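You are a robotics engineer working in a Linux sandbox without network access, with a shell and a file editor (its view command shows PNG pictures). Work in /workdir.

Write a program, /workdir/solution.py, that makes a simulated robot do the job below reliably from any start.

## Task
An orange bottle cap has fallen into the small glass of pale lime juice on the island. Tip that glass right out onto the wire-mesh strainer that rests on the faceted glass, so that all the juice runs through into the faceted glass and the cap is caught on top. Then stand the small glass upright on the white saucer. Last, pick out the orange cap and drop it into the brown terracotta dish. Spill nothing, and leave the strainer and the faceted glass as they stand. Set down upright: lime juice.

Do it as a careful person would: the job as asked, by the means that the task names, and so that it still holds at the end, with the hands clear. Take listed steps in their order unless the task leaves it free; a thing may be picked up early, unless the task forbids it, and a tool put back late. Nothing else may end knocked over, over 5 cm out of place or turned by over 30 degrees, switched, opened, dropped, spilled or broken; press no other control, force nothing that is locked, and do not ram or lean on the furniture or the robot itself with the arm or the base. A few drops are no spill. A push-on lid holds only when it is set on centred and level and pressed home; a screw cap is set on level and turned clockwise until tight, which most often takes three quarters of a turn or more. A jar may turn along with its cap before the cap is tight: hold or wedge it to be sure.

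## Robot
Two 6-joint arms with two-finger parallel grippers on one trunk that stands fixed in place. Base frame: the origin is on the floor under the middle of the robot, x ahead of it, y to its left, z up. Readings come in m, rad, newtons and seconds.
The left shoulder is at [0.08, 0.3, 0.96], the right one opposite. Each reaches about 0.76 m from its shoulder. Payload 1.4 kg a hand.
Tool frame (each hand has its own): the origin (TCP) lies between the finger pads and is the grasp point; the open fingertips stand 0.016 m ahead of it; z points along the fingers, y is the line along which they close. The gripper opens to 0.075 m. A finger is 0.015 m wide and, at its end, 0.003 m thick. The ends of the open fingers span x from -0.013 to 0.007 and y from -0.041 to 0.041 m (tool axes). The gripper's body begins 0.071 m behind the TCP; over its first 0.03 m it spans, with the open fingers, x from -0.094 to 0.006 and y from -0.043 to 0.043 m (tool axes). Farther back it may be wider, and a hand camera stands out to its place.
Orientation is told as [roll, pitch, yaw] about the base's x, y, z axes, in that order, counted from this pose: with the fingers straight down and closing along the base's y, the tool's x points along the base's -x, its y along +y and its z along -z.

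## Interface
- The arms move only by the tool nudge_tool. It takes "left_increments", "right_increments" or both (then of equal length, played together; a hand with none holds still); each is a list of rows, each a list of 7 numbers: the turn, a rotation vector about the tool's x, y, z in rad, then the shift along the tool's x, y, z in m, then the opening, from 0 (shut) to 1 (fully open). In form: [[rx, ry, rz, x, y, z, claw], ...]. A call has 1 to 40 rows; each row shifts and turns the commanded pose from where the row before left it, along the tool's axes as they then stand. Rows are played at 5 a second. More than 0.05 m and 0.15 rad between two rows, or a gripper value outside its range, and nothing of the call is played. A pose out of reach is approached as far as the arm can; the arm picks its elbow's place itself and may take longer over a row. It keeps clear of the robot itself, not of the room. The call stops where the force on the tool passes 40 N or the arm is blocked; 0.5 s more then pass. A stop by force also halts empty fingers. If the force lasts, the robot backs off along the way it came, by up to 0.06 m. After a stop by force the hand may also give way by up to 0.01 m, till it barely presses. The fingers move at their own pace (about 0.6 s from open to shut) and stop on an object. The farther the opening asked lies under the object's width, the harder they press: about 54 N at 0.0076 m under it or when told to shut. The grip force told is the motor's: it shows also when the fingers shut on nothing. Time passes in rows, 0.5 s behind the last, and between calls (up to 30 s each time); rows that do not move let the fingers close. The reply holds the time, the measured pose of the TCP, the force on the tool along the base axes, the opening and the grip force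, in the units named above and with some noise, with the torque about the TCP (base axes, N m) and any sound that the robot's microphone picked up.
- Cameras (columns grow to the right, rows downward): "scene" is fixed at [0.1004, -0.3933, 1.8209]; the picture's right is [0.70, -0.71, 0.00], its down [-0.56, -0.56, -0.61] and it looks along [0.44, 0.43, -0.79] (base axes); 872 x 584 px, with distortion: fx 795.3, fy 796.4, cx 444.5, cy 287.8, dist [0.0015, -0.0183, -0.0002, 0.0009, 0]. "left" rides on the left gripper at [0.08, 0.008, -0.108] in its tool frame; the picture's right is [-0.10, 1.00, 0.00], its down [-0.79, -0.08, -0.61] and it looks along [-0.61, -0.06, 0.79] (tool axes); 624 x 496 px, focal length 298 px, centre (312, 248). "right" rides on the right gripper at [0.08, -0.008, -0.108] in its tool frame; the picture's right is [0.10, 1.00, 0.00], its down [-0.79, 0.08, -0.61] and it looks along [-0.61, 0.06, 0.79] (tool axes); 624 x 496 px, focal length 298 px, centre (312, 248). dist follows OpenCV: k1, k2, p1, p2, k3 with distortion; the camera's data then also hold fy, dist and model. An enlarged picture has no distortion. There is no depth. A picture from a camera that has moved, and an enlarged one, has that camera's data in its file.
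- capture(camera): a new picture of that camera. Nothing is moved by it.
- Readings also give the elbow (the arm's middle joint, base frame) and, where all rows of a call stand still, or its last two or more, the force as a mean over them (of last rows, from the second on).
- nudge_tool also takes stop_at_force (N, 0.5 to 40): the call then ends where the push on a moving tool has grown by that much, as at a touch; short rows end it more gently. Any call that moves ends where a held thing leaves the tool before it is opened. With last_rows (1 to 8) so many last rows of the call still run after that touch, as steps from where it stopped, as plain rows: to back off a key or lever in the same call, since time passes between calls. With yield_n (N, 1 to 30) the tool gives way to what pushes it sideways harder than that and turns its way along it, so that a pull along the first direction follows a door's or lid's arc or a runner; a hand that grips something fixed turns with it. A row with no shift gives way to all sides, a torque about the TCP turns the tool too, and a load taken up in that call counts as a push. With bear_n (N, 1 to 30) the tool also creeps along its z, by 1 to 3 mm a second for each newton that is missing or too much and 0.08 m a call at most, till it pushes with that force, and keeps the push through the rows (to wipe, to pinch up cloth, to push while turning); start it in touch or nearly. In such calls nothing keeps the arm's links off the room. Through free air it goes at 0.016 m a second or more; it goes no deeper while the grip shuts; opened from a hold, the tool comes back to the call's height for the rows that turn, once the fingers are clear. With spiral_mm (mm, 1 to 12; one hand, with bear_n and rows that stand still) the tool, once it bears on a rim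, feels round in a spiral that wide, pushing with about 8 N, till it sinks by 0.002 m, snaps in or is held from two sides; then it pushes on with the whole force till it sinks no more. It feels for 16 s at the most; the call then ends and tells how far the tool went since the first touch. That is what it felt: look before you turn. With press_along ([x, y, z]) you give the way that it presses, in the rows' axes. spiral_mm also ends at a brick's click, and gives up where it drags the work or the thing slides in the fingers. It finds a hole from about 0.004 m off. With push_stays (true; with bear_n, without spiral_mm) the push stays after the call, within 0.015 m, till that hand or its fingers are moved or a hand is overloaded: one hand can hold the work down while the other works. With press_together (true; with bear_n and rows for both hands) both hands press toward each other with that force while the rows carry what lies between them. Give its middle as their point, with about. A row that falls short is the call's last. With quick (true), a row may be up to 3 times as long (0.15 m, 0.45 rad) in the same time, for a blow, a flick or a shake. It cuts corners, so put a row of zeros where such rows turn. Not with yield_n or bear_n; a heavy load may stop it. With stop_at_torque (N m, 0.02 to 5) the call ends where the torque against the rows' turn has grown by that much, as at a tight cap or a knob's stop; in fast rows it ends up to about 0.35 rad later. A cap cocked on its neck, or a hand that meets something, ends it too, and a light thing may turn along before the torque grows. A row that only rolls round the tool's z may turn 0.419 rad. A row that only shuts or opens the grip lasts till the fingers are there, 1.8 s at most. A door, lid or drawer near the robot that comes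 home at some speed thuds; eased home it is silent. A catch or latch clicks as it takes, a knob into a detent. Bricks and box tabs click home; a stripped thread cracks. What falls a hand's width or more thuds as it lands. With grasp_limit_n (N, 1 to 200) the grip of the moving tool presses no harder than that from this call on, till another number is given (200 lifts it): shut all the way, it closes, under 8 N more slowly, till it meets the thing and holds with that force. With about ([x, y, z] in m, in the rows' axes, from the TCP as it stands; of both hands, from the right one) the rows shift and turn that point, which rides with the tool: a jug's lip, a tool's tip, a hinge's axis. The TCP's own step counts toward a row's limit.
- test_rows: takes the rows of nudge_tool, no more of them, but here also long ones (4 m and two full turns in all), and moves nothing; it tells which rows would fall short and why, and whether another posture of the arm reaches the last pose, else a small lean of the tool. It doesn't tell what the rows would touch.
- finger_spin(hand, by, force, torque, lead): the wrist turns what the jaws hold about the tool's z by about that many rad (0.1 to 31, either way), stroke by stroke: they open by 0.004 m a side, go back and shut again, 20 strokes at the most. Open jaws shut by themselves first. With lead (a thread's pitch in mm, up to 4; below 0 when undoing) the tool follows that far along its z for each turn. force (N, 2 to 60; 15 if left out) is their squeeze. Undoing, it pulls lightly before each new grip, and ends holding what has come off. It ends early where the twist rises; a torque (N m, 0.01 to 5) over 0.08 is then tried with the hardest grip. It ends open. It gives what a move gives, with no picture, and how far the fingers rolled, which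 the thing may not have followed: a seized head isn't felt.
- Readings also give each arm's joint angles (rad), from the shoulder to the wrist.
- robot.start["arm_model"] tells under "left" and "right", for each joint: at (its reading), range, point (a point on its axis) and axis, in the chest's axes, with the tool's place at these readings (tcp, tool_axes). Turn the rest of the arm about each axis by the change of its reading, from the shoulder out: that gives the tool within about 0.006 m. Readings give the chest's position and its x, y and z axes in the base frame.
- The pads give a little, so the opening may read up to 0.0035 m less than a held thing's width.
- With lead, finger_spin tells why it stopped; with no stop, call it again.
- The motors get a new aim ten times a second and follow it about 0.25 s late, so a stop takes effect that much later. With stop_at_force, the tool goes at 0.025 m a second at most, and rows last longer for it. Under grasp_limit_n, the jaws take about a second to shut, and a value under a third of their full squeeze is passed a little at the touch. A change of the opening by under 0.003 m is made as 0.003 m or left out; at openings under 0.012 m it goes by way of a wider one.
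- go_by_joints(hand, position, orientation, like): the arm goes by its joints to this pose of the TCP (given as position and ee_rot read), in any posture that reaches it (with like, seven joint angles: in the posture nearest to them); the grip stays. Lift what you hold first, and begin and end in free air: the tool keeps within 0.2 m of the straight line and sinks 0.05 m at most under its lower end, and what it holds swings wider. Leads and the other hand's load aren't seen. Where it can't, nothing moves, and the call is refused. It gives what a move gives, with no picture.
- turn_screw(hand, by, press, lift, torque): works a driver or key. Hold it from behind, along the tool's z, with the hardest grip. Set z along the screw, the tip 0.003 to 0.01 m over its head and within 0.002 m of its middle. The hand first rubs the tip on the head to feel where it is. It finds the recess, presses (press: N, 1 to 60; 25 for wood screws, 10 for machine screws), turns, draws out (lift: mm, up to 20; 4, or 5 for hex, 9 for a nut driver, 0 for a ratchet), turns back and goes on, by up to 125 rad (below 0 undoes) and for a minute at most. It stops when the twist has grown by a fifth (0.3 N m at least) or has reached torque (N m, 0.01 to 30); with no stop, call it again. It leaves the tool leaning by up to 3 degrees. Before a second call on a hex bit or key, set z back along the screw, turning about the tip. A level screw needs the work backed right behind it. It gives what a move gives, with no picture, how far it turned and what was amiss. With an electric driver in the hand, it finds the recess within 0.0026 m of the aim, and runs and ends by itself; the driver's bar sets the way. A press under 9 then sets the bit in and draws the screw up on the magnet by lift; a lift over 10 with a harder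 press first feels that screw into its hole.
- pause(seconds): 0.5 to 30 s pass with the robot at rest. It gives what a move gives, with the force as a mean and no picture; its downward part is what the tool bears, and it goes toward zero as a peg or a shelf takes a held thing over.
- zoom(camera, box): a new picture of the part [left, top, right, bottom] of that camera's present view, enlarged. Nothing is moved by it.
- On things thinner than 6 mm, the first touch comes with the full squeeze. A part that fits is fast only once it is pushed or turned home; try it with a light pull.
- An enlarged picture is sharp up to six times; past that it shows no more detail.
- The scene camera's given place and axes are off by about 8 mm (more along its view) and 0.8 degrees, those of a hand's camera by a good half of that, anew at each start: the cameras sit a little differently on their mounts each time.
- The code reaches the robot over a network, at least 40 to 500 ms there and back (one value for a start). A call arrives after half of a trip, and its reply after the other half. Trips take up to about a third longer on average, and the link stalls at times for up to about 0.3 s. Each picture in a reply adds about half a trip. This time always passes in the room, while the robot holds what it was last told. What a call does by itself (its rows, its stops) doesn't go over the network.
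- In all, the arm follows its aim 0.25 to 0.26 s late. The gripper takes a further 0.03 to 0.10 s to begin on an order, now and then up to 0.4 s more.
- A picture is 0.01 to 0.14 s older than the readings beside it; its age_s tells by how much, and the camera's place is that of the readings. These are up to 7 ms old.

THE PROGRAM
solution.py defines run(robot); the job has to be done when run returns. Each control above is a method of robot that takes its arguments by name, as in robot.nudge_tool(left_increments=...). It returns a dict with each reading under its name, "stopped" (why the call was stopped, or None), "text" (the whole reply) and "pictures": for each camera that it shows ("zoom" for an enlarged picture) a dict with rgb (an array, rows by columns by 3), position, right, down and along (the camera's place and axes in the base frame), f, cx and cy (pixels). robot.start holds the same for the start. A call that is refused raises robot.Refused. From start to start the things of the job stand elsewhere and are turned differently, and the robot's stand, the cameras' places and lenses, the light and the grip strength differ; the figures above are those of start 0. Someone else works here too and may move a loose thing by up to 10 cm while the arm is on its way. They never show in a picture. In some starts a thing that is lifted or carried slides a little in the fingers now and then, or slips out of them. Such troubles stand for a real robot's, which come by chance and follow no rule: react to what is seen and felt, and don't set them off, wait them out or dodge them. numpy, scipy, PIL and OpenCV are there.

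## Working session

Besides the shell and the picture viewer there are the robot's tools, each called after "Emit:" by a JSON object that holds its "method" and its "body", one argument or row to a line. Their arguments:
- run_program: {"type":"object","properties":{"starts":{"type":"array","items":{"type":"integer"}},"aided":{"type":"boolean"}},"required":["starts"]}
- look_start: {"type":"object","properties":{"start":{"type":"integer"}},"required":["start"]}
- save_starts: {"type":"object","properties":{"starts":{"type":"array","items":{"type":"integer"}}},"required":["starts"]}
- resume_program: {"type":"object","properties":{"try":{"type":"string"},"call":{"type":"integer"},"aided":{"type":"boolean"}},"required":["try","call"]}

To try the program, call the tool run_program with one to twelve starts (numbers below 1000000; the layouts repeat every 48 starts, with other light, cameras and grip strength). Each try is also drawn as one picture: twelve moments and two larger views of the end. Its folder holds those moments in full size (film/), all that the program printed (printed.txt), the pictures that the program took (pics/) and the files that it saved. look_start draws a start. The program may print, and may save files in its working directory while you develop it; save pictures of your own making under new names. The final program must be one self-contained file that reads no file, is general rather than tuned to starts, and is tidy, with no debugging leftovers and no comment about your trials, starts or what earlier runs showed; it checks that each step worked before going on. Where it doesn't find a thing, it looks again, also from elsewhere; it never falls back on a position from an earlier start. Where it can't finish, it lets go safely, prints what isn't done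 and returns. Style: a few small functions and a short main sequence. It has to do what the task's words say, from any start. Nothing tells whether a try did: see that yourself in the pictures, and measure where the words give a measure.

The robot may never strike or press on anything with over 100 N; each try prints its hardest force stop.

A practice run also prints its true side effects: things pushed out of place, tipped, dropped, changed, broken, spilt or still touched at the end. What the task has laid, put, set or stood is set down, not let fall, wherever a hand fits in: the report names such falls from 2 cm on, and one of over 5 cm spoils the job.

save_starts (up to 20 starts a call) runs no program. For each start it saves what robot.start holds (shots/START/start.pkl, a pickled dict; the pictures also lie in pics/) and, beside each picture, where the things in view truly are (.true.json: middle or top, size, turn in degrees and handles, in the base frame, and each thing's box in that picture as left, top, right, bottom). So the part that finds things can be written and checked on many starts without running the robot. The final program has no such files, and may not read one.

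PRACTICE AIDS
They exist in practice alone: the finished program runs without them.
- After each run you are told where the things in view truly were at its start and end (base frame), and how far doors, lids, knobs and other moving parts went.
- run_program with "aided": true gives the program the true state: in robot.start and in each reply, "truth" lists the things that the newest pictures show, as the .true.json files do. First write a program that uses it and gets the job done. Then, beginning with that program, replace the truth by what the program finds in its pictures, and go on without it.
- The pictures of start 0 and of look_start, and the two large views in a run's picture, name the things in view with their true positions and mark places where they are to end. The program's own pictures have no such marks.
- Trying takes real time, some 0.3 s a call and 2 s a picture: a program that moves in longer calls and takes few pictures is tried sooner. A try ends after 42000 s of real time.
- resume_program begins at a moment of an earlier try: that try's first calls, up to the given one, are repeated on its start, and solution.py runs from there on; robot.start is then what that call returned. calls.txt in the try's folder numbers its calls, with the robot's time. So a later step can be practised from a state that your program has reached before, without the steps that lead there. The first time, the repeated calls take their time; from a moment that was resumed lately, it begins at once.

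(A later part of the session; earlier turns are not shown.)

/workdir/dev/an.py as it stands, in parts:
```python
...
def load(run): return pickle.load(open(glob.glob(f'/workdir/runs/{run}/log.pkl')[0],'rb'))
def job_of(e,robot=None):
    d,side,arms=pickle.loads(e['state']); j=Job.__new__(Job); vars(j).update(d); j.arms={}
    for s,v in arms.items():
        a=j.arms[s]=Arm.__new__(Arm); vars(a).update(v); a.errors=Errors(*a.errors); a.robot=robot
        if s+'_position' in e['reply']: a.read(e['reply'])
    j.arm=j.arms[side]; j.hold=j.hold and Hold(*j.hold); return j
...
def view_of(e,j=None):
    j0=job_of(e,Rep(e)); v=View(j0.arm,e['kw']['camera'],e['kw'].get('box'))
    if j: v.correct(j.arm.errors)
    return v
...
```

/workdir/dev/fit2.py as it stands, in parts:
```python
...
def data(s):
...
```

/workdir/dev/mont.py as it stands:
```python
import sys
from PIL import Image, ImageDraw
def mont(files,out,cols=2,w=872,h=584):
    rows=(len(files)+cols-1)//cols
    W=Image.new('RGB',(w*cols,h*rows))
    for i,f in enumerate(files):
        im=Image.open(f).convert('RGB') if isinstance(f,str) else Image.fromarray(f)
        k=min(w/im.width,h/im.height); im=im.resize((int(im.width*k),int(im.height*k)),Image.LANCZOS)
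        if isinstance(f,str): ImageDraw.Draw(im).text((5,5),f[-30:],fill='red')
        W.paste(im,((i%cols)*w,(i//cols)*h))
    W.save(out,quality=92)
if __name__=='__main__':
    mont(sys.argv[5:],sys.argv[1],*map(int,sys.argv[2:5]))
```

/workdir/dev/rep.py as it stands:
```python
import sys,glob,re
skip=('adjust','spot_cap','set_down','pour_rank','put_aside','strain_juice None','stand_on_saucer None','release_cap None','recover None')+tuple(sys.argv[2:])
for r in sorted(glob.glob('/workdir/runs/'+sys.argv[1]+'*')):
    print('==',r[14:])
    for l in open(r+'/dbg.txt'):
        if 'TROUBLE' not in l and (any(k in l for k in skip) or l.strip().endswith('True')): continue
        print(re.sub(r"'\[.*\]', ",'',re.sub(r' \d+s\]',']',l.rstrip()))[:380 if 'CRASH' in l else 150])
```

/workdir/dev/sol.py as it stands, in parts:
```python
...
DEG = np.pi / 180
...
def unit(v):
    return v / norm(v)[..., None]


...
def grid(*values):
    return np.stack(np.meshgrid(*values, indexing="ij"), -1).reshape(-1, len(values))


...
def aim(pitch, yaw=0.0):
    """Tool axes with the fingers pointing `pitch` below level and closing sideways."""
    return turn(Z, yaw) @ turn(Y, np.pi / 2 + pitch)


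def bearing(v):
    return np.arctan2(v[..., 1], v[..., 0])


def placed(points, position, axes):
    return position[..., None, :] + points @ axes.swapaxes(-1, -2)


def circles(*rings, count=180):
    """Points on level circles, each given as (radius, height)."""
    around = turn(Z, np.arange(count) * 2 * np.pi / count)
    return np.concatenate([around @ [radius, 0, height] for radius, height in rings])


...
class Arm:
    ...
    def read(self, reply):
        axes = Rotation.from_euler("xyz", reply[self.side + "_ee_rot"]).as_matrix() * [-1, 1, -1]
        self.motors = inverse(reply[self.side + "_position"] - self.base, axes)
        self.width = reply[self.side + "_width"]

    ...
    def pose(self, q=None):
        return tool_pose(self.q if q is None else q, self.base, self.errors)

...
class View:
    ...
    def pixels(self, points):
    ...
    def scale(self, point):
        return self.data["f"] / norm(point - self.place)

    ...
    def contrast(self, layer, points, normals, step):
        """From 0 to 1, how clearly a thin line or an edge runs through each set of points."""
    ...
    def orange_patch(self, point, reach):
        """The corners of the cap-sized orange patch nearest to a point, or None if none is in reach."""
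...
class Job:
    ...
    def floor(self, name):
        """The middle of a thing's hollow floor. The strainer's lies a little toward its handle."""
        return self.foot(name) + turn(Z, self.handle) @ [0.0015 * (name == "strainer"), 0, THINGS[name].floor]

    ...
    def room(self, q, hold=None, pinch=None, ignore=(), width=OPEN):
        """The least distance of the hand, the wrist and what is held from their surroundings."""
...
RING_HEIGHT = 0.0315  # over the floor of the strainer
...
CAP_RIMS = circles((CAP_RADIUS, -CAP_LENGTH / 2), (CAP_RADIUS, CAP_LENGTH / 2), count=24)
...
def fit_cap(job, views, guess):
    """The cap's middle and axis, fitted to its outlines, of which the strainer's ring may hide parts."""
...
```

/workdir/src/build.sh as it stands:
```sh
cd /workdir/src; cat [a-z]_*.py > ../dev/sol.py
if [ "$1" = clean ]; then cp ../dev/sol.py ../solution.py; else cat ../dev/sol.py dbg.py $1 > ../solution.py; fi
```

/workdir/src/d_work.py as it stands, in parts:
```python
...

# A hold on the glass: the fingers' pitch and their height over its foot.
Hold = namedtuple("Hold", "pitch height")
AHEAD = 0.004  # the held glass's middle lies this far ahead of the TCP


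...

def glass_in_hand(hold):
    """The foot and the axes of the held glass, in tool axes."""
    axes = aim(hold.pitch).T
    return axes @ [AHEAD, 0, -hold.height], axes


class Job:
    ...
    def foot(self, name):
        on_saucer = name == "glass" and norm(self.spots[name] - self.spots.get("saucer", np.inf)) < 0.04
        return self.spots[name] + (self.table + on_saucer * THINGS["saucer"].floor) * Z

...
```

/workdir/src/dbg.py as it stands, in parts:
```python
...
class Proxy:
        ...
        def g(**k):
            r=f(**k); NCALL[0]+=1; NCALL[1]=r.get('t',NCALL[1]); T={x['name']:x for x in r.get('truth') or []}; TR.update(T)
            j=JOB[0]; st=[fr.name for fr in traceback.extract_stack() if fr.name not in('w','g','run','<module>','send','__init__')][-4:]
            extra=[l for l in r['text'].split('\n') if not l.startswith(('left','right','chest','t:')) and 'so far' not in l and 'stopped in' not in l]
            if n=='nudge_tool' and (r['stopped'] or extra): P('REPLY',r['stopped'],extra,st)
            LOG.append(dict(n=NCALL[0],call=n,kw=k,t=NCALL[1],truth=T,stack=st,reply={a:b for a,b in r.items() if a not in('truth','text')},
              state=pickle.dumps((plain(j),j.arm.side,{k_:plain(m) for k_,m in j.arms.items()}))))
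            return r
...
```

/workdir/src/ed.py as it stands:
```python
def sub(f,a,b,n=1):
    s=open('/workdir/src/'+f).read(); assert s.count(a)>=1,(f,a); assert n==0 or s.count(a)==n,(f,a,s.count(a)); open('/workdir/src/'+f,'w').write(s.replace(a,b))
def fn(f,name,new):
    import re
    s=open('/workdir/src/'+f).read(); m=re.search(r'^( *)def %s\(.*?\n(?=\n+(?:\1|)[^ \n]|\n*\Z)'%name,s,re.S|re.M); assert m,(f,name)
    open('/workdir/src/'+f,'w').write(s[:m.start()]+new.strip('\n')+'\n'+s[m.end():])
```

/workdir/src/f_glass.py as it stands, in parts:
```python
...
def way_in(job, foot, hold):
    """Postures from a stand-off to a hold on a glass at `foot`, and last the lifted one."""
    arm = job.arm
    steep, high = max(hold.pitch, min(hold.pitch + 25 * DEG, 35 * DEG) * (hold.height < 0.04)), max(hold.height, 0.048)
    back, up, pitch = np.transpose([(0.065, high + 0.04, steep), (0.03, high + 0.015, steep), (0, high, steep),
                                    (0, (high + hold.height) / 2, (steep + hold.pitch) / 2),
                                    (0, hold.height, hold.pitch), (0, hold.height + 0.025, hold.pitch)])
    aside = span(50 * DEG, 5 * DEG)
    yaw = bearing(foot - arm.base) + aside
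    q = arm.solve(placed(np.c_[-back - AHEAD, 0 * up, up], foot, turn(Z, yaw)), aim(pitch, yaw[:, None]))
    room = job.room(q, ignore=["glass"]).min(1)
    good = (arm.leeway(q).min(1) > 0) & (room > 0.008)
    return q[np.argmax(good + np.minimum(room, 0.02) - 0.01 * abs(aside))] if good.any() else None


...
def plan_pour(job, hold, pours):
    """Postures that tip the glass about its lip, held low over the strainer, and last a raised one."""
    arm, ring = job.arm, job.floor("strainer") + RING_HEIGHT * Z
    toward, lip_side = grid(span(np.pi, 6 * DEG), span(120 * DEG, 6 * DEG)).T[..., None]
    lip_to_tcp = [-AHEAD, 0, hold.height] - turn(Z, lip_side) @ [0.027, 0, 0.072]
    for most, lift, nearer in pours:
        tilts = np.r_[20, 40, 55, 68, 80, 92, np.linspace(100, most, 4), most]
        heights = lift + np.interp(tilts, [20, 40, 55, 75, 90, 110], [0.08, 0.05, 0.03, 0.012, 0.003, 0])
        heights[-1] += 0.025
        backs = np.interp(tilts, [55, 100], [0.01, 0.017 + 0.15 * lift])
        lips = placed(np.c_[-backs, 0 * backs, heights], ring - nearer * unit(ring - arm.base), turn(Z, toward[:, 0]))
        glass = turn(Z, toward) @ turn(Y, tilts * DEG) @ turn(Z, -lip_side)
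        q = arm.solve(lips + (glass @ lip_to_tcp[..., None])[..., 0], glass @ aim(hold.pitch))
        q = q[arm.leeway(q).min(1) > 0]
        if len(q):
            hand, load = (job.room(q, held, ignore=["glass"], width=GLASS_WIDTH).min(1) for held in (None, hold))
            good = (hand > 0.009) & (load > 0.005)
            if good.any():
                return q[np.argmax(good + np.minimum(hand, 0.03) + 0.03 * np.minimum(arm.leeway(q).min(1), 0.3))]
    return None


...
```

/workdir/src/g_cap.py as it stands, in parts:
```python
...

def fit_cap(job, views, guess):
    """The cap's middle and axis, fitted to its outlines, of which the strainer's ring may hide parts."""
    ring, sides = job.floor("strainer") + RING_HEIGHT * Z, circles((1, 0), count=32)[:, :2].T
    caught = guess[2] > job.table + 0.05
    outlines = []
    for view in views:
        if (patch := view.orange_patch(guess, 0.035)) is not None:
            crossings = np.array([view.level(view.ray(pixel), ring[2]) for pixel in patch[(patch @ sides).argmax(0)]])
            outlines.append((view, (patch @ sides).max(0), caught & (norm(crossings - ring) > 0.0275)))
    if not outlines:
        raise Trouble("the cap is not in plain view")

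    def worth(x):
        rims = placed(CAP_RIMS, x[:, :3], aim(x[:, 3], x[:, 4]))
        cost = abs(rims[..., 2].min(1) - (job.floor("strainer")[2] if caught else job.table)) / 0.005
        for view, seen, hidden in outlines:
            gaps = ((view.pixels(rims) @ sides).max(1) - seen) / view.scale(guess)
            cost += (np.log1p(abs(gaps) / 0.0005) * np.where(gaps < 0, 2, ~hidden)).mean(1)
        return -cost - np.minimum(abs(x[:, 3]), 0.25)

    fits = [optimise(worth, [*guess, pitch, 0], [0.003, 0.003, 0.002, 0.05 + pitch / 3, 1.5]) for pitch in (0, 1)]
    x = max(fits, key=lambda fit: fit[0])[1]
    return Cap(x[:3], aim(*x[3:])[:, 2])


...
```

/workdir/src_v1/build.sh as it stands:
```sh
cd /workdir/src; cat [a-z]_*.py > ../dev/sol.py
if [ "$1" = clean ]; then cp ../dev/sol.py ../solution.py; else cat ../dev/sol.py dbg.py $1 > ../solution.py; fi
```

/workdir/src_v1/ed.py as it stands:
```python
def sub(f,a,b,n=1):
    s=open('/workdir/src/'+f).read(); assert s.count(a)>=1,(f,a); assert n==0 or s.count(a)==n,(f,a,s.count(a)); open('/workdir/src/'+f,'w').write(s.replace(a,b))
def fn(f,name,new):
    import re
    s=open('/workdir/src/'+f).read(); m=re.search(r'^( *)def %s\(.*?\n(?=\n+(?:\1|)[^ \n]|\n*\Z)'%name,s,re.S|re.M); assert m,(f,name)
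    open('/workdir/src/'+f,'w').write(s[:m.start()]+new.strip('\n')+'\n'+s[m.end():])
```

View /tmp/m.jpg

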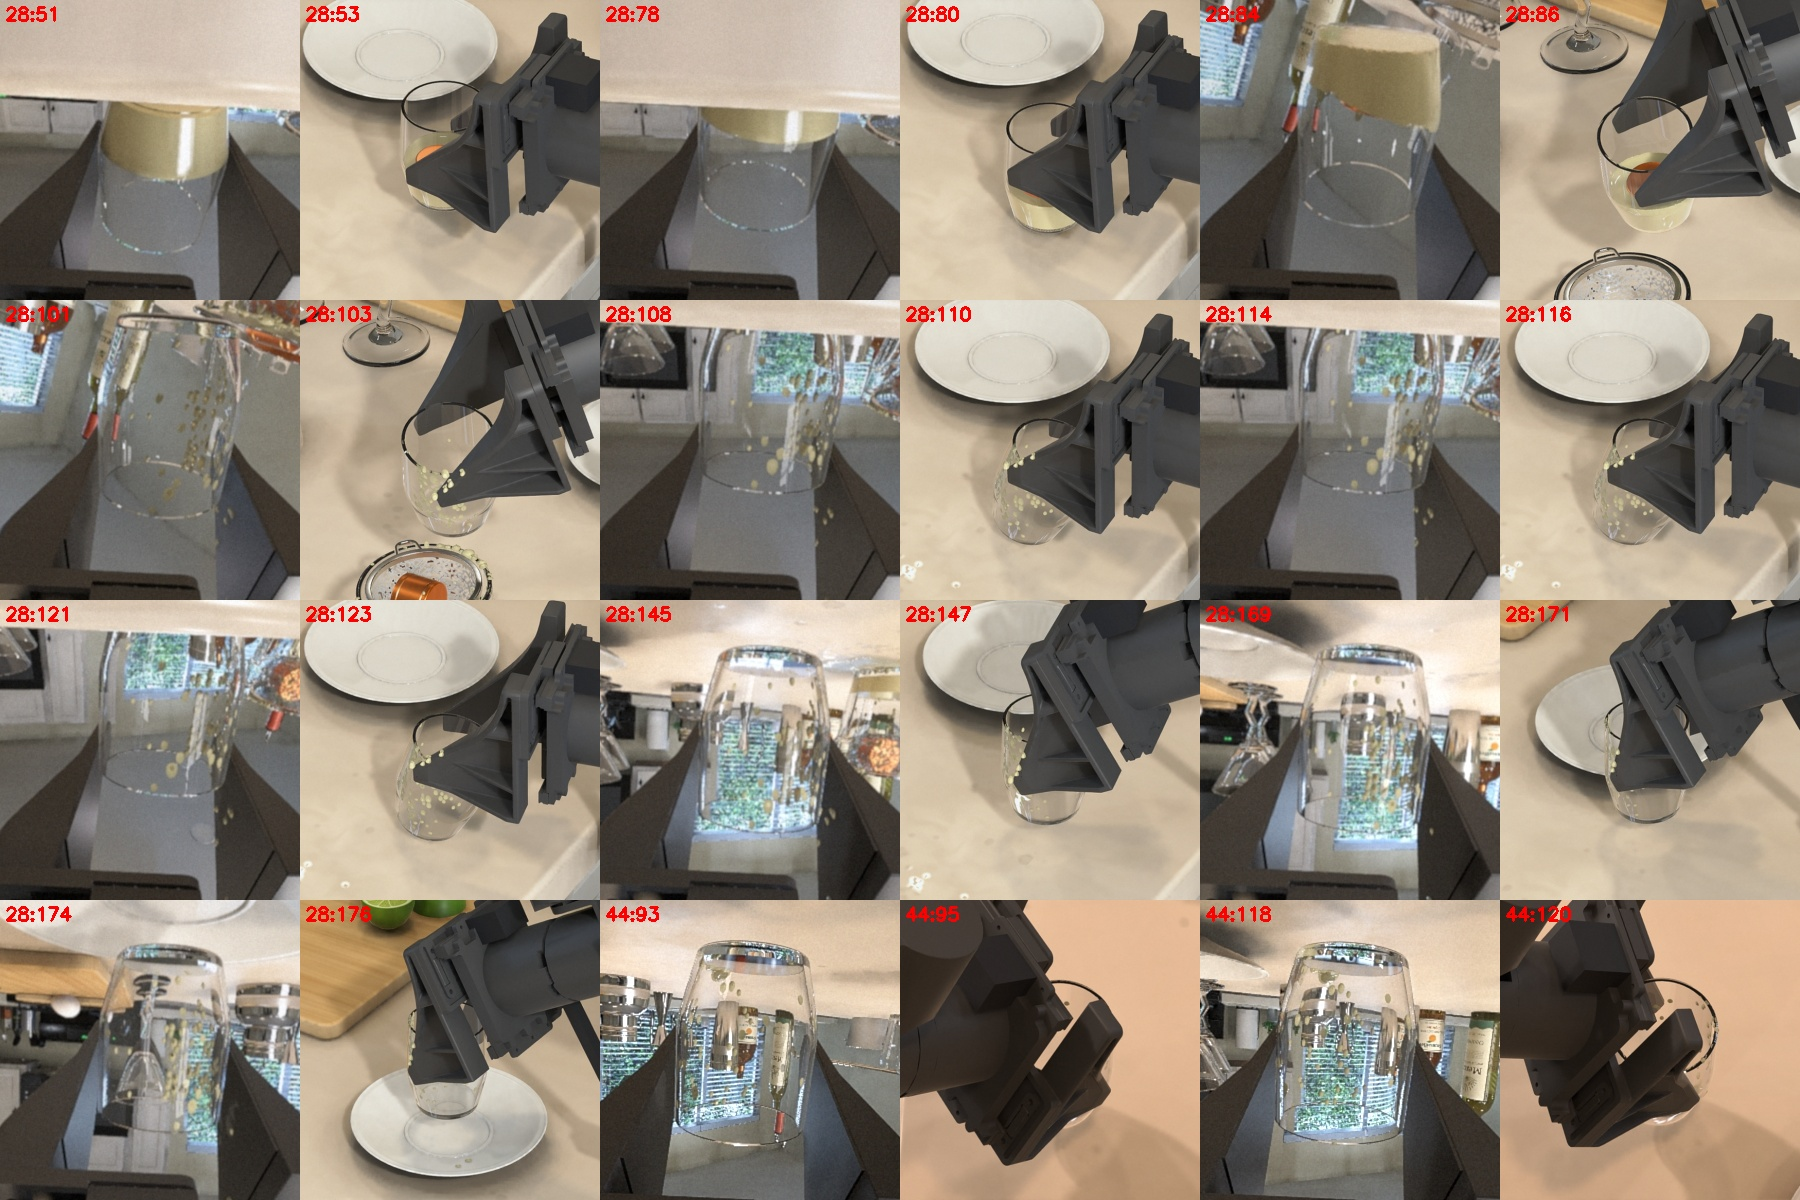

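```bash
cd /workdir/src; python3 - <<'E'
from ed import *
sub('d_work.py','''# A hold on the glass: the fingers' pitch and their height over its foot.
Hold = namedtuple("Hold", "pitch height")
AHEAD = 0.004  # the held glass's middle lies this far ahead of the TCP
''','''# A hold on the glass: the fingers' pitch, their height over its foot, and how far its middle lies ahead.
Hold = namedtuple("Hold", "pitch height ahead", defaults=[0.004])
''')
fn('d_work.py','glass_in_hand','''
def glass_in_hand(hold):
    """The foot and the axes of the held glass, in tool axes."""
    axes = aim(hold.pitch).swapaxes(-1, -2)
    return (hold.ahead * axes[..., 0].T - hold.height * axes[..., 2].T).T, axes
''')
sub('f_glass.py','-back - AHEAD','-back - hold.ahead')
sub('f_glass.py','[-AHEAD, 0, hold.height]','[-hold.ahead, 0, hold.height]')
E
sh build.sh; cd ../dev; cat > t6.py <<'E'
from an import *
import time
RIM=circles((0.0275,0.0715),count=60)
def fit(job,views,hold):
    def rims(x): return placed(placed(RIM,*glass_in_hand(Hold(*x.T))),*job.arm.pose())
    x,reach=np.array(hold)+[0,0.012,0.003],np.array([0.4,0.02,0.014])
    for step in (0.0015,0.0005):
        steps=np.array([30,1,1])*step
        tries=x+grid(*map(span,reach,steps)); P=rims(tries); sc=0
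        for view in views:
            n=unit(np.cross(np.roll(P,1,1)-np.roll(P,-1,1),P-view.place))
            sc=sc+sum(view.contrast(l,P,n,step) for l in (('dark',) if view.camera=='scene' else ('dark','light')))
        x,reach=tries[sc.argmax()],2*steps
    return Hold(*x),sc.max(),np.median(sc)
if __name__=='__main__':
  for run in sys.argv[1:]:
    L=load(run); TR={}
    for i,e in enumerate(L):
        TR.update(e['truth'])
        if 'shots' in e['stack'] and e['kw']['camera']!='scene':
            j=job_of(e); v=view_of(e); s=view_of(L[i+2]); g=L[i+2]['truth'].get('lime juice glass') or TR['lime juice glass']
            F=np.array(TR['faceted glass']['centre'])-0.045*Z; p,R=j.arm.pose()
            o='%s %d true %s tilt %d'%(run[9:],e['n'],((g['centre']-F+j.foot('strainer')-p)@R*1e3).round()[[0,2]],g['tilt'])
            for views in ([v],[v,s]):
                t=time.time(); h,sc,md=fit(j,views,j.hold); f,A=glass_in_hand(h)
                o+=' | %s %d sc %.2f'%(((f+0.036*A[:,2])*1e3).round()[[0,2]],np.arccos(R[2]@A[:,2])/DEG,sc)
            print(o,'%.1fs'%(time.time()-t))
E
python3 t6.py 023_start28 022_start44
```

```text
28 51 true [-2.  5.] tilt 1 | [-3.  2.] 1 sc 0.17 | [-0.  5.] 0 sc 0.51 0.3s
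28 78 true [15.  5.] tilt 1 | [10.  5.] 0 sc 0.28 | [15.  0.] 4 sc 0.45 0.3s
28 84 true [17.  5.] tilt 18 | [16.  3.] 17 sc 0.29 | [15.  5.] 17 sc 0.57 0.4s
28 101 true [20.  7.] tilt 16 | [19.  5.] 16 sc 0.21 | [21.  4.] 17 sc 0.42 0.4s
28 108 true [28. 11.] tilt 17 | [24. 14.] 12 sc 0.16 | [30.  7.] 12 sc 0.33 0.4s
28 114 true [28. 11.] tilt 17 | [25. 13.] 7 sc 0.16 | [28.  1.] 2 sc 0.25 0.3s
28 121 true [27. 10.] tilt 15 | [24. 13.] 9 sc 0.21 | [27.  9.] 15 sc 0.38 0.4s
28 145 true [6. 9.] tilt 0 | [9. 2.] 18 sc 0.25 | [ 6. 17.] 12 sc 0.31 0.4s
28 169 true [ 6. 10.] tilt 1 | [-0.  9.] 6 sc 0.30 | [7. 4.] 8 sc 0.43 0.4s
28 174 true [ 6. 11.] tilt 0 | [40. 19.] 25 sc 0.26 | [40. 19.] 25 sc 0.26 0.3s
44 93 true [7. 8.] tilt 1 | [15. 14.] 3 sc 0.28 | [ 2. 24.] 25 sc 0.43 0.3s
44 118 true [6. 7.] tilt 0 | [-9. 23.] 22 sc 0.30 | [ 7. 10.] 1 sc 0.60 0.3s
```

```bash
cd /workdir/dev; python3 - <<'E'
from an import *
L=load('021_start36')
for e in L[66:78]:
    j=job_of(e); r=e['reply']; p,R=j.arm.pose(); g=e['truth'].get('lime juice glass')
    print(e['n'],e['call'][:5],e['stack'][-2:],((p-j.foot('strainer'))*1e3).round(),np.array(r.get('right_force',0)),r.get('right_width'),r.get('stopped'),g and (g['centre'],g['tilt']), 'room %.1f'%(j.room(j.arm.q,ignore=['glass'])*1e3))
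print(L[70]['reply']['text'][:400])
E
```

```text
67 nudge ['settle', 'play'] [ -17. -169.   66.] [ 2.3 -2.   8.2] 0.0554 None ([0.431, -0.299, 0.97], 20) room 25.3
68 nudge ['set_down', 'play'] [ -14. -172.   62.] [-0.7  1.  11.7] 0.0554 None ([0.433, -0.299, 0.969], 16) room 14.9
69 nudge ['settle', 'play'] [  -9. -169.   57.] [-0.1  0.1 12.1] 0.0554 None ([0.437, -0.299, 0.968], 11) room 13.0
70 nudge ['settle', 'play'] [ -15. -170.   54.] [ 3.2 -0.2 13. ] 0.0554 None ([0.434, -0.3, 0.969], 14) room 18.9
71 nudge ['set_down', 'grip'] [ -35. -170.    7.] [-1.   1.1  8.6] 0.0749 None ([0.444, -0.3, 0.965], 0) room -2.7
72 nudge ['set_down', 'play'] [ -24. -170.   16.] [-0.7 -0.2  2.2] 0.0749 stopped in row 3 (right hand): the force on the tool passed its limit at 40 N (the readings are from after the stop); the commanded pose is now the measured one ([0.444, -0.3, 0.965], 0) room 5.5
73 pause ['attempt', 'recover'] [ -26. -170.   13.] [-0.3 -0.4  1.9] 0.0749 None ([0.444, -0.3, 0.965], 0) room 2.6
74 nudge ['recover', 'grip'] [ -26. -170.   13.] [-0.5 -0.3  2.4] 0.0749 None ([0.444, -0.3, 0.965], 0) room 2.6
75 nudge ['recover', 'play'] [ -30. -170.   70.] [ 1.6 -0.1 -0.3] 0.0749 None ([0.444, -0.3, 0.965], 0) room 38.4
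76 nudge ['recover', 'grip'] [ -31. -170.   70.] [ 2.4 -0.2  0.6] 0.0749 None ([0.444, -0.3, 0.965], 0) room 38.4
77 nudge ['travel', 'play'] [-241. -384.  192.] [ 0.   2.3 -5.2] 0.0749 None ([0.444, -0.3, 0.965], 0) room 194.6
78 nudge ['settle', 'play'] [-241. -383.  196.] [ 0.2 -0.1 -1.4] 0.0749 None ([0.444, -0.3, 0.965], 0) room 198.2Traceback (most recent call last):
  File "<stdin>", line 6, in <module>
KeyError: 'text'
```

```bash
cd /workdir/dev; python3 rep.py 021 REPLY search still_there take_glass calibrate | grep -v "stand_on\|strain_j" | cut -c1-125; cat t5.py zm.py
```

```text
== 021_start1
[105] measure_cap at [ 8.5  1.5 77. ] axis 72 el 0 true [ 8.  1. 77.] axis 74 tilt 90
[105] plan_pinch left margin 4.3 w 32.8 held [10.8  0.  17.6] pitch 37 tilt 0 skew 0
[105] plan_pinch right margin 4.3 w 34.4 held [10.2  0.  17.9] pitch 37 tilt 2 skew 2
[105] plan_pinch right margin 4.3 w 34.4 held [10.2  0.  17.9] pitch 37 tilt 2 skew 2
[118] take_cap 0.0232
[136] measure_cap at [-3.6 -1.1 77.1] axis 65 el 0 true [-3.  0. 78.] axis 61 tilt 90
[136] plan_pinch right margin 2.6 w 30.2 held [13.2 -0.  16.9] pitch 30 tilt 0 skew 0
[148] take_cap 0.0232
[164] measure_cap at [ 2.2  9.7 80.1] axis 66 el 45 true [ 2. 11. 81.] axis 155 tilt 124
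[164] plan_pinch right margin 2.7 w 36.8 held [ 6.1 -0.  15. ] pitch 36 tilt 3 skew 89
[180] take_cap 0.031
[195] measure_cap at [ 4.6 10.5 79.5] axis 59 el 39 true [ 3. 10. 81.] axis 151 tilt 127
[195] plan_pinch right margin 2.7 w 36.5 held [ 4.9  0.  15. ] pitch 38 tilt 1 skew 89
[209] take_cap 0.031
== 021_start12
[125] measure_cap at [-3.2 -6.4 77.6] axis 37 el 3 true [ 1. -5. 77.] axis 134 tilt 90
[125] plan_pinch left margin 3.5 w 31.3 held [ 3.3 -0.  21.4] pitch 68 tilt 2 skew 0
[125] plan_pinch right margin 0.8 w 33.0 held [ 8.1 -0.  12.6] pitch 40 tilt -4 skew 89
[162] measure_cap at [-3.7 -5.2 77. ] axis 34 el 0 true [ 1. -5. 77.] axis 134 tilt 90
[162] plan_pinch left margin 4.1 w 32.9 held [ 3.7 -0.  20.7] pitch 67 tilt 0 skew 0
[175] take_cap 0.0301
[188] measure_cap at [-8.2 -2.5 77. ] axis 56 el 0 true [ 0. -8. 78.] axis 154 tilt 99
[188] plan_pinch left margin 3.9 w 31.5 held [ 9.3 -0.  19.3] pitch 69 tilt 0 skew 0
[199] take_cap TROUBLE stopped in row 1 (left hand): the held thing left the tool; the commanded pose is now the measured one
[214] measure_cap at [  6.1 -11.2  77.1] axis 131 el 0 true [  6. -10.  77.] axis 128 tilt 90
[214] plan_pinch left margin 3.5 w 43.1 held [12.2  0.  -8.7] pitch 31 tilt 0 skew 0
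[227] take_cap 0.0202
[243] measure_cap at [-1.5  4.5 80.9] axis 31 el 40 true [-1.  5. 80.] axis 13 tilt 127
[243] plan_pinch left margin 3.7 w 39.4 held [ 2.  0. 14.] pitch 68 tilt 6 skew 89
[254] take_cap 0.0222
== 021_start20
[111] measure_cap at [ 1.4 -1.7 77.6] axis 87 el 2 true [ 1. -1. 77.] axis 89 tilt 90
[111] plan_pinch left margin 0.2 w 34.8 held [13.9 -0.  16.2] pitch 16 tilt 0 skew 9
[111] plan_pinch right margin 5.4 w 34.8 held [ 8. -0. 19.] pitch 55 tilt -3 skew 0
[111] plan_pinch right margin 5.4 w 34.8 held [ 8. -0. 19.] pitch 55 tilt -3 skew 0
[126] take_cap 0.0231
[142] measure_cap at [ 7.   3.1 73.8] axis 152 el 87 true [ 7.  4. 73.] axis 42 tilt 180
[142] plan_pinch right margin 2.9 w 37.1 held [ 3.7  0.  15. ] pitch 57 tilt 0 skew 89
[155] take_cap 0.0315
[168] measure_cap at [ 5.2 -0.9 73.8] axis 152 el 88 true [ 5.  0. 73.] axis 30 tilt 180
[168] plan_pinch right margin 3.1 w 37.4 held [ 5.8 -0.  14.8] pitch 53 tilt 0 skew 89
[184] take_cap 0.0315
[199] measure_cap at [ 3.5 -0.3 72.5] axis 6 el 89 true [ 3. -1. 73.] axis 24 tilt 180
[199] plan_pinch right margin 3.0 w 37.3 held [ 6.  -0.  14.9] pitch 56 tilt 0 skew 89
[211] take_cap 0.0309
== 021_start28
[162] measure_cap at [-0.7  5.  70. ] axis 107 el 89 true [-2.  6. 73.] axis 23 tilt 180
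[162] plan_pinch left margin -1.7 w 30.7 held [ 9.5 -0.  17.5] pitch 33 tilt 3 skew 86
[162] plan_pinch right margin -1.5 w 30.6 held [ 6.6  0.  -3.2] pitch 14 tilt 0 skew 89
[162] plan_pinch right margin -1.5 w 30.6 held [ 6.6  0.  -3.2] pitch 14 tilt 0 skew 89
[176] take_cap TROUBLE the fingers missed the cap
[193] measure_cap at [-5.9 -5.3 77. ] axis 173 el 0 true [-1. -5. 73.] axis 26 tilt 180
[193] plan_pinch left margin -0.2 w 32.0 held [ 8.8  0.  12.9] pitch 31 tilt -7 skew 89
[193] plan_pinch right margin -1.5 w 30.4 held [14.6 -0.  16.6] pitch 16 tilt 0 skew 14
[228] measure_cap at [-1.  -5.2 72.6] axis 9 el 89 true [-1. -5. 73.] axis 26 tilt 180
[228] plan_pinch left margin -0.6 w 31.4 held [ 9.  -0.  16.5] pitch 32 tilt -2 skew 87
[243] take_cap TROUBLE the fingers missed the cap
[259] measure_cap at [ 0.3  6.4 73.3] axis 166 el 89 true [ 0.  6. 73.] axis 45 tilt 180
[259] plan_pinch left margin -1.0 w 29.6 held [ 9.8  0.  14.9] pitch 31 tilt 0 skew 89
[259] plan_pinch right margin -0.9 w 29.5 held [ 9.8  0.  13.5] pitch 27 tilt 0 skew 89
[259] plan_pinch left margin -1.0 w 29.6 held [ 9.8  0.  14.9] pitch 31 tilt 0 skew 89
[275] take_cap TROUBLE the fingers missed the cap
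[292] measure_cap at [ 0.2  0.1 71.6] axis 39 el 89 true [-1.  1. 73.] axis 35 tilt 180
[292] plan_pinch left margin -0.2 w 30.8 held [ 9.1 -0.  14.8] pitch 32 tilt 0 skew 89
[292] plan_pinch right margin -1.4 w 30.3 held [ 8.  -0.  -5.9] pitch 12 tilt 0 skew 89
[292] plan_pinch left margin -0.2 w 30.8 held [ 9.1 -0.  14.8] pitch 32 tilt 0 skew 89
[308] take_cap TROUBLE the fingers missed the cap
[326] measure_cap at [-0.6  4.4 73.7] axis 34 el 88 true [ 1.  4. 73.] axis 104 tilt 180
[326] plan_pinch left margin -0.5 w 31.3 held [ 9.3  0.  15.1] pitch 33 tilt 0 skew 87
[326] plan_pinch right margin -0.8 w 31.8 held [ 9.7  0.  12.7] pitch 27 tilt 0 skew 89
[326] plan_pinch left margin -0.5 w 31.3 held [ 9.3  0.  15.1] pitch 33 tilt 0 skew 87
[341] take_cap TROUBLE the fingers missed the cap
== 021_start29
[106] measure_cap at [-5.1 -5.1 77.5] axis 118 el 1 true [-4. -3. 77.] axis 124 tilt 90
[106] plan_pinch left margin 4.1 w 33.5 held [10.9 -0.  17.2] pitch 52 tilt -3 skew 2
[106] plan_pinch right margin 3.4 w 30.7 held [12.5 -0.  15. ] pitch 41 tilt -1 skew 0
[143] measure_cap at [-4.4 -3.2 77. ] axis 117 el 0 true [-4. -3. 77.] axis 124 tilt 90
[143] plan_pinch left margin 4.4 w 33.7 held [11.4 -0.  15.5] pitch 47 tilt 0 skew 0
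[157] take_cap 0.0192
[175] measure_cap at [ 1.  -2.7 77. ] axis 110 el 0 true [ 1. -2. 78.] axis 114 tilt 90
[175] plan_pinch left margin 4.6 w 33.0 held [11.2 -0.  15.1] pitch 50 tilt 0 skew 0
[185] take_cap TROUBLE stopped in row 5 (left hand): the held thing left the tool; the commanded pose is now the measured one
[201] measure_cap at [ 1.8 -5.5 77. ] axis 104 el 0 true [ 2. -5. 78.] axis 110 tilt 90
[201] plan_pinch left margin 3.8 w 34.5 held [ 9.  -0.  19.3] pitch 55 tilt -4 skew 4
[209] take_cap 0.0234
[222] measure_cap at [ 4.7 -5.  77.2] axis 97 el 0 true [ 4. -4. 78.] axis 102 tilt 90
[222] plan_pinch left margin 4.0 w 32.1 held [ 8.2 -0.  20.5] pitch 54 tilt -1 skew 0
[239] take_cap 0.023
== 021_start36
[72] set_down TROUBLE stopped in row 3 (right hand): the force on the tool passed its limit at 40 N (the readings are from af
[72] put_aside TROUBLE stopped in row 3 (right hand): the force on the tool passed its limit at 40 N (the readings are from a
[119] measure_cap at [-2.7  1.8 75.9] axis 8 el 79 true [-1.  2. 74.] axis 79 tilt 180
[119] plan_pinch left margin 1.4 w 34.8 held [ 7.3  0.  12.7] pitch 50 tilt -4 skew 89
[119] plan_pinch right margin 3.6 w 38.5 held [ 4.3  0.  14.3] pitch 70 tilt 2 skew 89
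[119] plan_pinch right margin 3.6 w 38.5 held [ 4.3  0.  14.3] pitch 70 tilt 2 skew 89
[131] take_cap 0.0312
[144] measure_cap at [ 1.9  2.9 74.8] axis 26 el 84 true [ 2.  3. 73.] axis 90 tilt 180
[144] plan_pinch right margin 3.5 w 38.1 held [ 3.6 -0.  14.1] pitch 64 tilt -1 skew 89
[155] take_cap 0.0315
[170] measure_cap at [ 0.9  8.9 80.4] axis 76 el 50 true [ 0.  9. 81.] axis 97 tilt 130
[170] plan_pinch right margin 4.0 w 39.3 held [-5.6 -0.  13.8] pitch 72 tilt 0 skew 89
[181] take_cap TROUBLE stopped in row 4 (right hand): the held thing left the tool; the commanded pose is now the measured on
[197] measure_cap at [ 3.  -0.1 74.2] axis 172 el 86 true [ 3.  0. 73.] axis 106 tilt 180
[197] plan_pinch right margin 3.5 w 38.1 held [ 2.9 -0.  14.3] pitch 65 tilt 0 skew 89
[206] take_cap 0.0312
== 021_start39
[112] measure_cap at [ 2.6  4.5 77. ] axis 88 el 0 true [ 2.  4. 77.] axis 90 tilt 90
[112] plan_pinch left margin 2.2 w 30.3 held [13. -0. 17.] pitch 26 tilt 2 skew 2
[112] plan_pinch right margin 2.7 w 30.8 held [12.7  0.  17.4] pitch 30 tilt 0 skew 0
[112] plan_pinch right margin 2.7 w 30.8 held [12.7  0.  17.4] pitch 30 tilt 0 skew 0
[125] take_cap 0.023
[139] measure_cap at [ 8.9  0.2 77.3] axis 26 el 1 true [ 8.  1. 78.] axis 25 tilt 97
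[139] plan_pinch right margin 2.4 w 36.0 held [ 6.5  0.  14.9] pitch 34 tilt -2 skew 89
[153] take_cap TROUBLE the fingers missed the cap
[168] measure_cap at [ 0.1 -0.6 76.8] axis 1 el 0 true [ 0.  1. 77.] axis 3 tilt 90
[168] plan_pinch right margin 1.0 w 33.9 held [ 7.9  0.  15.1] pitch 33 tilt 0 skew 89
[184] take_cap 0.032
[200] measure_cap at [ 4.5 -5.5 77. ] axis 173 el 0 true [ 4. -5. 77.] axis 171 tilt 90
[200] plan_pinch right margin 0.9 w 33.3 held [ 7.9 -0.  15.4] pitch 28 tilt -2 skew 89
[217] take_cap 0.0314
== 021_start44
[135] take_glass TROUBLE the fingers missed the glass
[153] take_glass TROUBLE the fingers missed the glass
[170] take_glass TROUBLE the fingers missed the glass
from an import *
from mont import mont
out=[]
for r in sorted(glob.glob('../runs/'+sys.argv[1]+'*')):
    L=load(r[8:]); TR={}
    for e in L:
        TR.update(e['truth'])
        if e['call']=='zoom' and 'spot_cap' in e['stack']: break
    j=job_of(e); v=view_of(e); t=TR['bottle cap']; tr=(np.array(t['centre'])-TR['faceted glass']['centre']+0.045*Z)
    c=fit_cap(j,[v],j.foot('strainer')+tr*[1,1,0]+[.002,-.002,.077])
    print(r[17:],tr*1e3,'t',t['tilt'],'axis-bearing %d'%((t['yaw']+90-bearing(j.spots['strainer']-BASES['right'])/DEG)%180),np.diff(t['foot_top_z'])*1e3,'| %s %d el %d'%((c.middle-j.foot('strainer')-tr)*1e3,(bearing(c.axis)/DEG-t['yaw'])%180-90,np.arcsin(abs(c.axis[2]))/DEG),'view',round(np.arcsin(unit(v.place-c.middle)[2])/DEG))
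    im=v.data['rgb'].copy(); s=unit(np.cross(c.axis,Z)); cv2.polylines(im,[v.orange_patch(c.middle,.03)],True,(0,255,0))
    for p in v.pixels(placed(CAP_RIMS,c.middle,np.c_[s,np.cross(c.axis,s),c.axis])): cv2.circle(im,tuple(p.round().astype(int)),2,(0,0,255),-1)
    x,y=v.pixels(j.top('strainer')).astype(int); out.append(im[max(y-170,0):y+170,x-200:x+200])
mont(out,'/tmp/m.jpg',4,400,340)
from an import *
from mont import mont
# zm.py run:call ... : pictures with the orange mask outlined
out=[]; C={}
for a in sys.argv[1:]:
    run,ns=a.split(':'); L=load(run)
    for n in map(int,ns.split(',')):
        e=next(e for e in L if e['n']>=n and e['call'] in('zoom','capture')); v=view_of(e); im=v.data['rgb'].copy()
        cv2.drawContours(im,cv2.findContours((cv2.GaussianBlur(v.layers['orange'],(0,0),1)>1).astype(np.uint8),cv2.RETR_LIST,cv2.CHAIN_APPROX_NONE)[0],-1,(0,255,0))
        cv2.putText(im,'%s %d'%(run[9:],e['n']),(5,25),0,.8,(255,0,0),2); out.append(im)
mont(out,'/tmp/m.jpg',4,400,300)
```

```bash
cd /workdir/dev; cat > t7.py <<'E'
from an import *
from mont import mont
def cases(pattern):
    for r in sorted(glob.glob('../runs/'+pattern+'*')):
        try: L=load(r[8:])
        except Exception: continue
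        TR={}; zs=[]
        for i,e in enumerate(L):
            TR.update(e['truth'])
            if e['call']=='zoom' and e['stack'][-2]=='measure_cap': zs.append(e)
            elif zs and 'measure_cap' not in e['stack'] and 'bottle cap' in TR:
                j=job_of(zs[-1]); t=zs[-1]['truth'].get('bottle cap') or zs[0]['truth'].get('bottle cap') or TR['bottle cap']; tr=(np.array(t['centre'])-TR['faceted glass']['centre']+0.045*Z)
                yield r[8:11]+'_'+r[17:]+':%d'%zs[-1]['n'],j,[view_of(z,j) for z in zs],j.foot('strainer')+tr,t
                zs=[]
def draw(v,c,name):
    im=v.data['rgb'].copy(); s=unit(np.cross(c.axis,Z+1e-6*X)); p=v.orange_patch(c.middle,.035)
    if p is not None: cv2.polylines(im,[p],True,(0,255,0))
    for p in v.pixels(placed(CAP_RIMS,c.middle,np.c_[s,np.cross(c.axis,s),c.axis])): cv2.circle(im,tuple(p.round().astype(int)),2,(0,0,255),-1)
    x,y=np.maximum(v.pixels(c.middle).astype(int),150); im=im[y-150:y+150,x-150:x+150].copy(); cv2.putText(im,name,(5,20),0,.6,(255,0,0),2); return im
if __name__=='__main__':
    out=[]
    for name,j,views,tr,t in cases(sys.argv[1]):
        if len(sys.argv)>2 and name.split('_')[1] not in sys.argv[2:]: continue
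        c=fit_cap(j,views,tr*[1,1,0]+[.002,-.002,j.table+.077]); out+=[draw(v,c,name) for v in views]
    mont(out,'/tmp/m.jpg',6,300,300)
E
python3 t7.py 021 12:125 12:162 12:188 12:243 28:162 28:193
```

```text
(no output)
```

View /tmp/m.jpg

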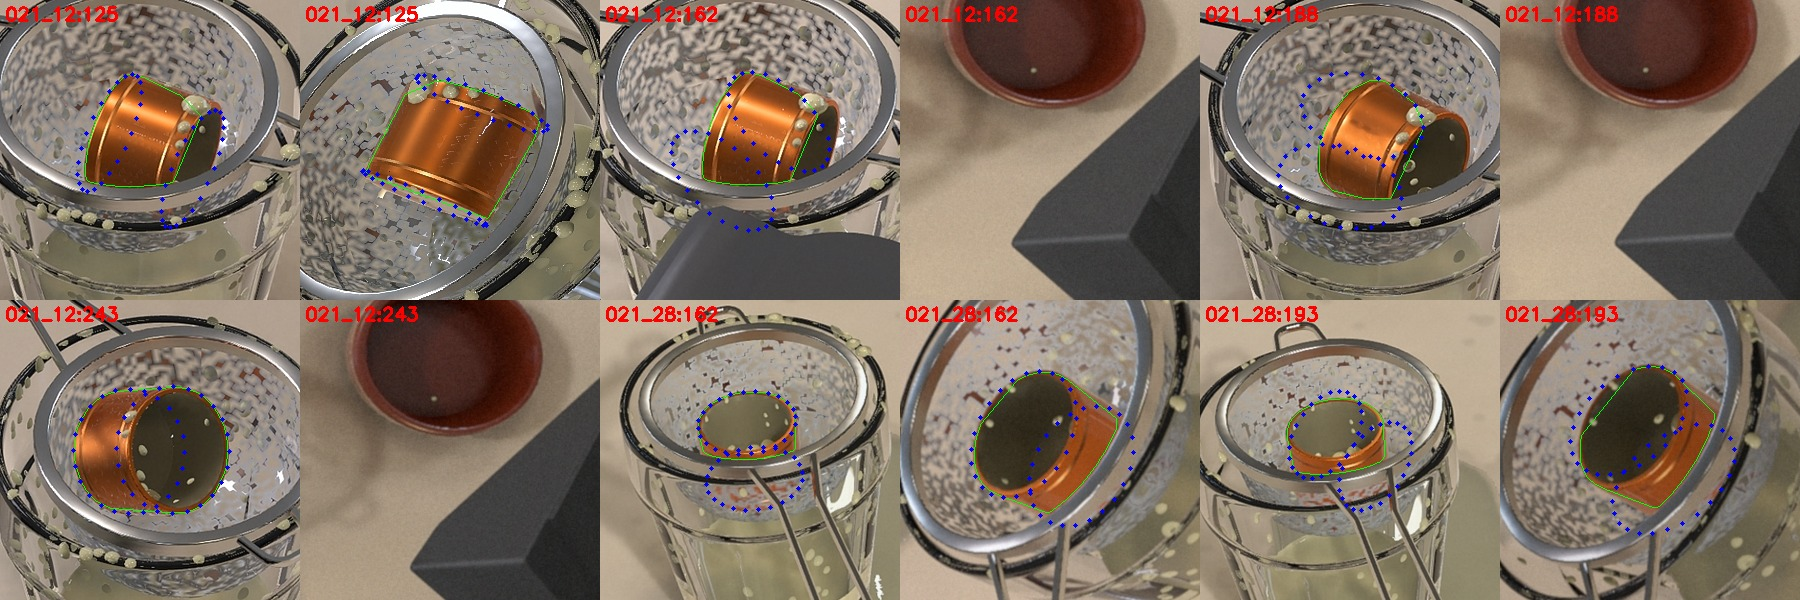

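```bash
cd /workdir/src; python3 - <<'E'
from ed import *
sub('g_cap.py','''def fit_cap(job, views, guess):''','''def cap_outline(view, guess, window):
    """The corners of the cap's orange outside, and of its dark inside as seen through a round window."""
    patch = view.orange_patch(guess, 0.035)
    if patch is None:
        return None
    blue = cv2.GaussianBlur(view.data["rgb"][..., 2], (0, 0), 0.0004 * view.scale(guess))
    inside = cv2.fillConvexPoly(0 * blue, view.pixels(window + circles((0.029, 0))).astype(np.int32), 1)
    mask = cv2.fillConvexPoly(inside * (blue < 0.55 * np.percentile(blue[inside > 0], 70)), patch, 1)
    brush = cv2.getStructuringElement(cv2.MORPH_ELLIPSE, (2 * int(0.002 * view.scale(guess)) + 1,) * 2)
    parts = cv2.connectedComponents(cv2.fillConvexPoly(cv2.morphologyEx(mask, cv2.MORPH_OPEN, brush), patch, 1))[1]
    return cv2.convexHull(np.argwhere(parts.T == parts.T[tuple(patch[0])]))[:, 0]


def fit_cap(job, views, guess):''')
sub('g_cap.py','if (patch := view.orange_patch(guess, 0.035)) is not None:\n            crossings','if (patch := cap_outline(view, guess, ring if caught else guess)) is not None:\n            crossings')
E
sh build.sh; cd ../dev; python3 - <<'E'
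s=open('t7.py').read()
s=s.replace("def draw(v,c,name):","def draw(v,c,name,j):").replace("p=v.orange_patch(c.middle,.035)","p=cap_outline(v,c.middle,j.floor('strainer')+RING_HEIGHT*Z)")
s=s.replace("out+=[draw(v,c,name) for v in views]","""
        d=(c.middle-tr)*1e3; da=(bearing(c.axis)/DEG-t['yaw'])%180-90; el=np.arcsin(abs(c.axis[2]))/DEG; de=el-abs(t['tilt']-90)
        bad=abs(d).max()>2.2 or abs(de)>10 or abs(t['tilt']-90)<15 and abs(da)>10
        print(name,d,'%d %d tilt %d'%(da,de,t['tilt']),'BAD'*int(bad))
        if bad or len(sys.argv)>2: out+=[draw(v,c,name,j) for v in views]""").replace("]); \n","])\n").replace("    mont(out","    if out: mont(out[:24]")
open('t7.py','w').write(s)
E
python3 t7.py 021
```

```text
021_1:105 [ 0.6 -0.1 -1.4] 0 0 tilt 90 
021_1:136 [-0.  -1.2 -1. ] 2 0 tilt 90 
021_1:164 [ 0.1 -1.2 -1. ] -77 4 tilt 124 
021_1:195 [ 1.5  0.3 -1.6] -89 0 tilt 127 
021_12:125 [-1.5 -1.8  0.2] -3 1 tilt 90 
021_12:162 [-0.1 -0.4  0.1] 0 0 tilt 90 
021_12:188 [ 0.5  0.5 -0.1] -30 -4 tilt 99 BAD
021_12:214 [ 0.1 -1.1  0.2] 3 1 tilt 90 
021_12:243 [-0.7 -0.4  0.9] -81 4 tilt 127 
021_20:111 [ 0.3 -0.8  0.6] -1 2 tilt 90 
021_20:142 [ 0.4 -0.6  0.6] 39 -1 tilt 180 
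021_20:168 [-0.6 -0.7  0.6] -46 -1 tilt 180 
021_20:199 [ 0.2 -0.   0.9] -79 -2 tilt 180 
021_28:162 [ 1.6 -1.3 -3.1] -7 0 tilt 180 BAD
021_28:193 [ 1.8 -1.2 -2.6] -55 0 tilt 180 BAD
021_28:228 [ 0.4 -0.2 -0.7] -70 0 tilt 180 
021_28:259 [0.6 0.3 0.2] -59 0 tilt 180 
021_28:292 [ 1.8 -0.9 -1.6] -79 0 tilt 180 
021_28:326 [-3.6  0.7  4. ] 53 -89 tilt 180 BAD
021_29:106 [-1.4 -1.7  0.9] -3 1 tilt 90 
021_29:143 [-0.2 -0.2 -0. ] -4 0 tilt 90 
021_29:175 [-0.  -0.2 -1. ] 0 0 tilt 90 
021_29:201 [ 0.1 -0.7 -1. ] -4 0 tilt 90 
021_29:222 [ 0.5 -1.1 -0.6] -4 1 tilt 90 
021_36:119 [-1.5 -0.2  1.8] -69 -10 tilt 180 BADTraceback (most recent call last):
  File "/workdir/dev/t7.py", line 28, in <module>
    if bad or len(sys.argv)>2: out+=[draw(v,c,name,j) for v in views]
                                     ~~~~^^^^^^^^^^^^
  File "/workdir/dev/t7.py", line 19, in draw
    x,y=np.maximum(v.pixels(c.middle).astype(int),150); im=im[y-150:y+150,x-150:x+150].copy(); cv2.putText(im,name,(5,20),0,.6,(255,0,0),2); return im
                                                                                               ~~~~~~~~~~~^^^^^^^^^^^^^^^^^^^^^^^^^^^^^^^^^
cv2.error: OpenCV(4.12.0) :-1: error: (-5:Bad argument) in function 'putText'
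> Overload resolution failed:
>  - Layout of the output array img is incompatible with cv::Mat
>  - Expected Ptr<cv::UMat> for argument 'img'
```

View /tmp/m.jpg

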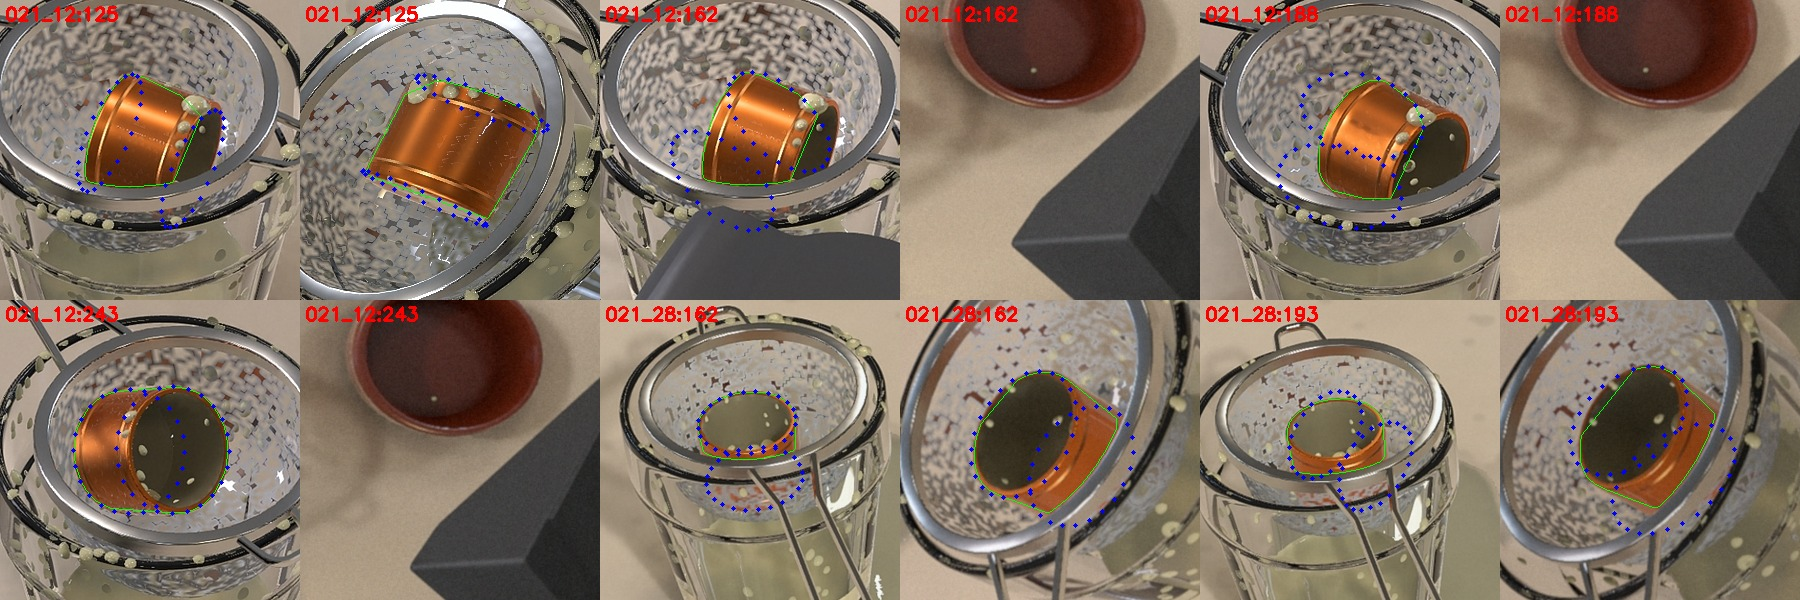

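```bash
cd /workdir/dev; grep -c cap_outline ../src/g_cap.py; sed -i 's/x,y=np.maximum(v.pixels(c.middle).astype(int),150)/x,y=np.clip(v.pixels(c.middle).astype(int),150,v.size-150)/' t7.py; python3 t7.py 021 | grep BAD
```

```text
2
021_12:188 [ 0.5  0.5 -0.1] -30 -4 tilt 99 BAD
021_28:162 [ 1.6 -1.3 -3.1] -7 0 tilt 180 BAD
021_28:193 [ 1.8 -1.2 -2.6] -55 0 tilt 180 BAD
021_28:326 [-3.6  0.7  4. ] 53 -89 tilt 180 BAD
021_36:119 [-1.5 -0.2  1.8] -69 -10 tilt 180 BAD
```

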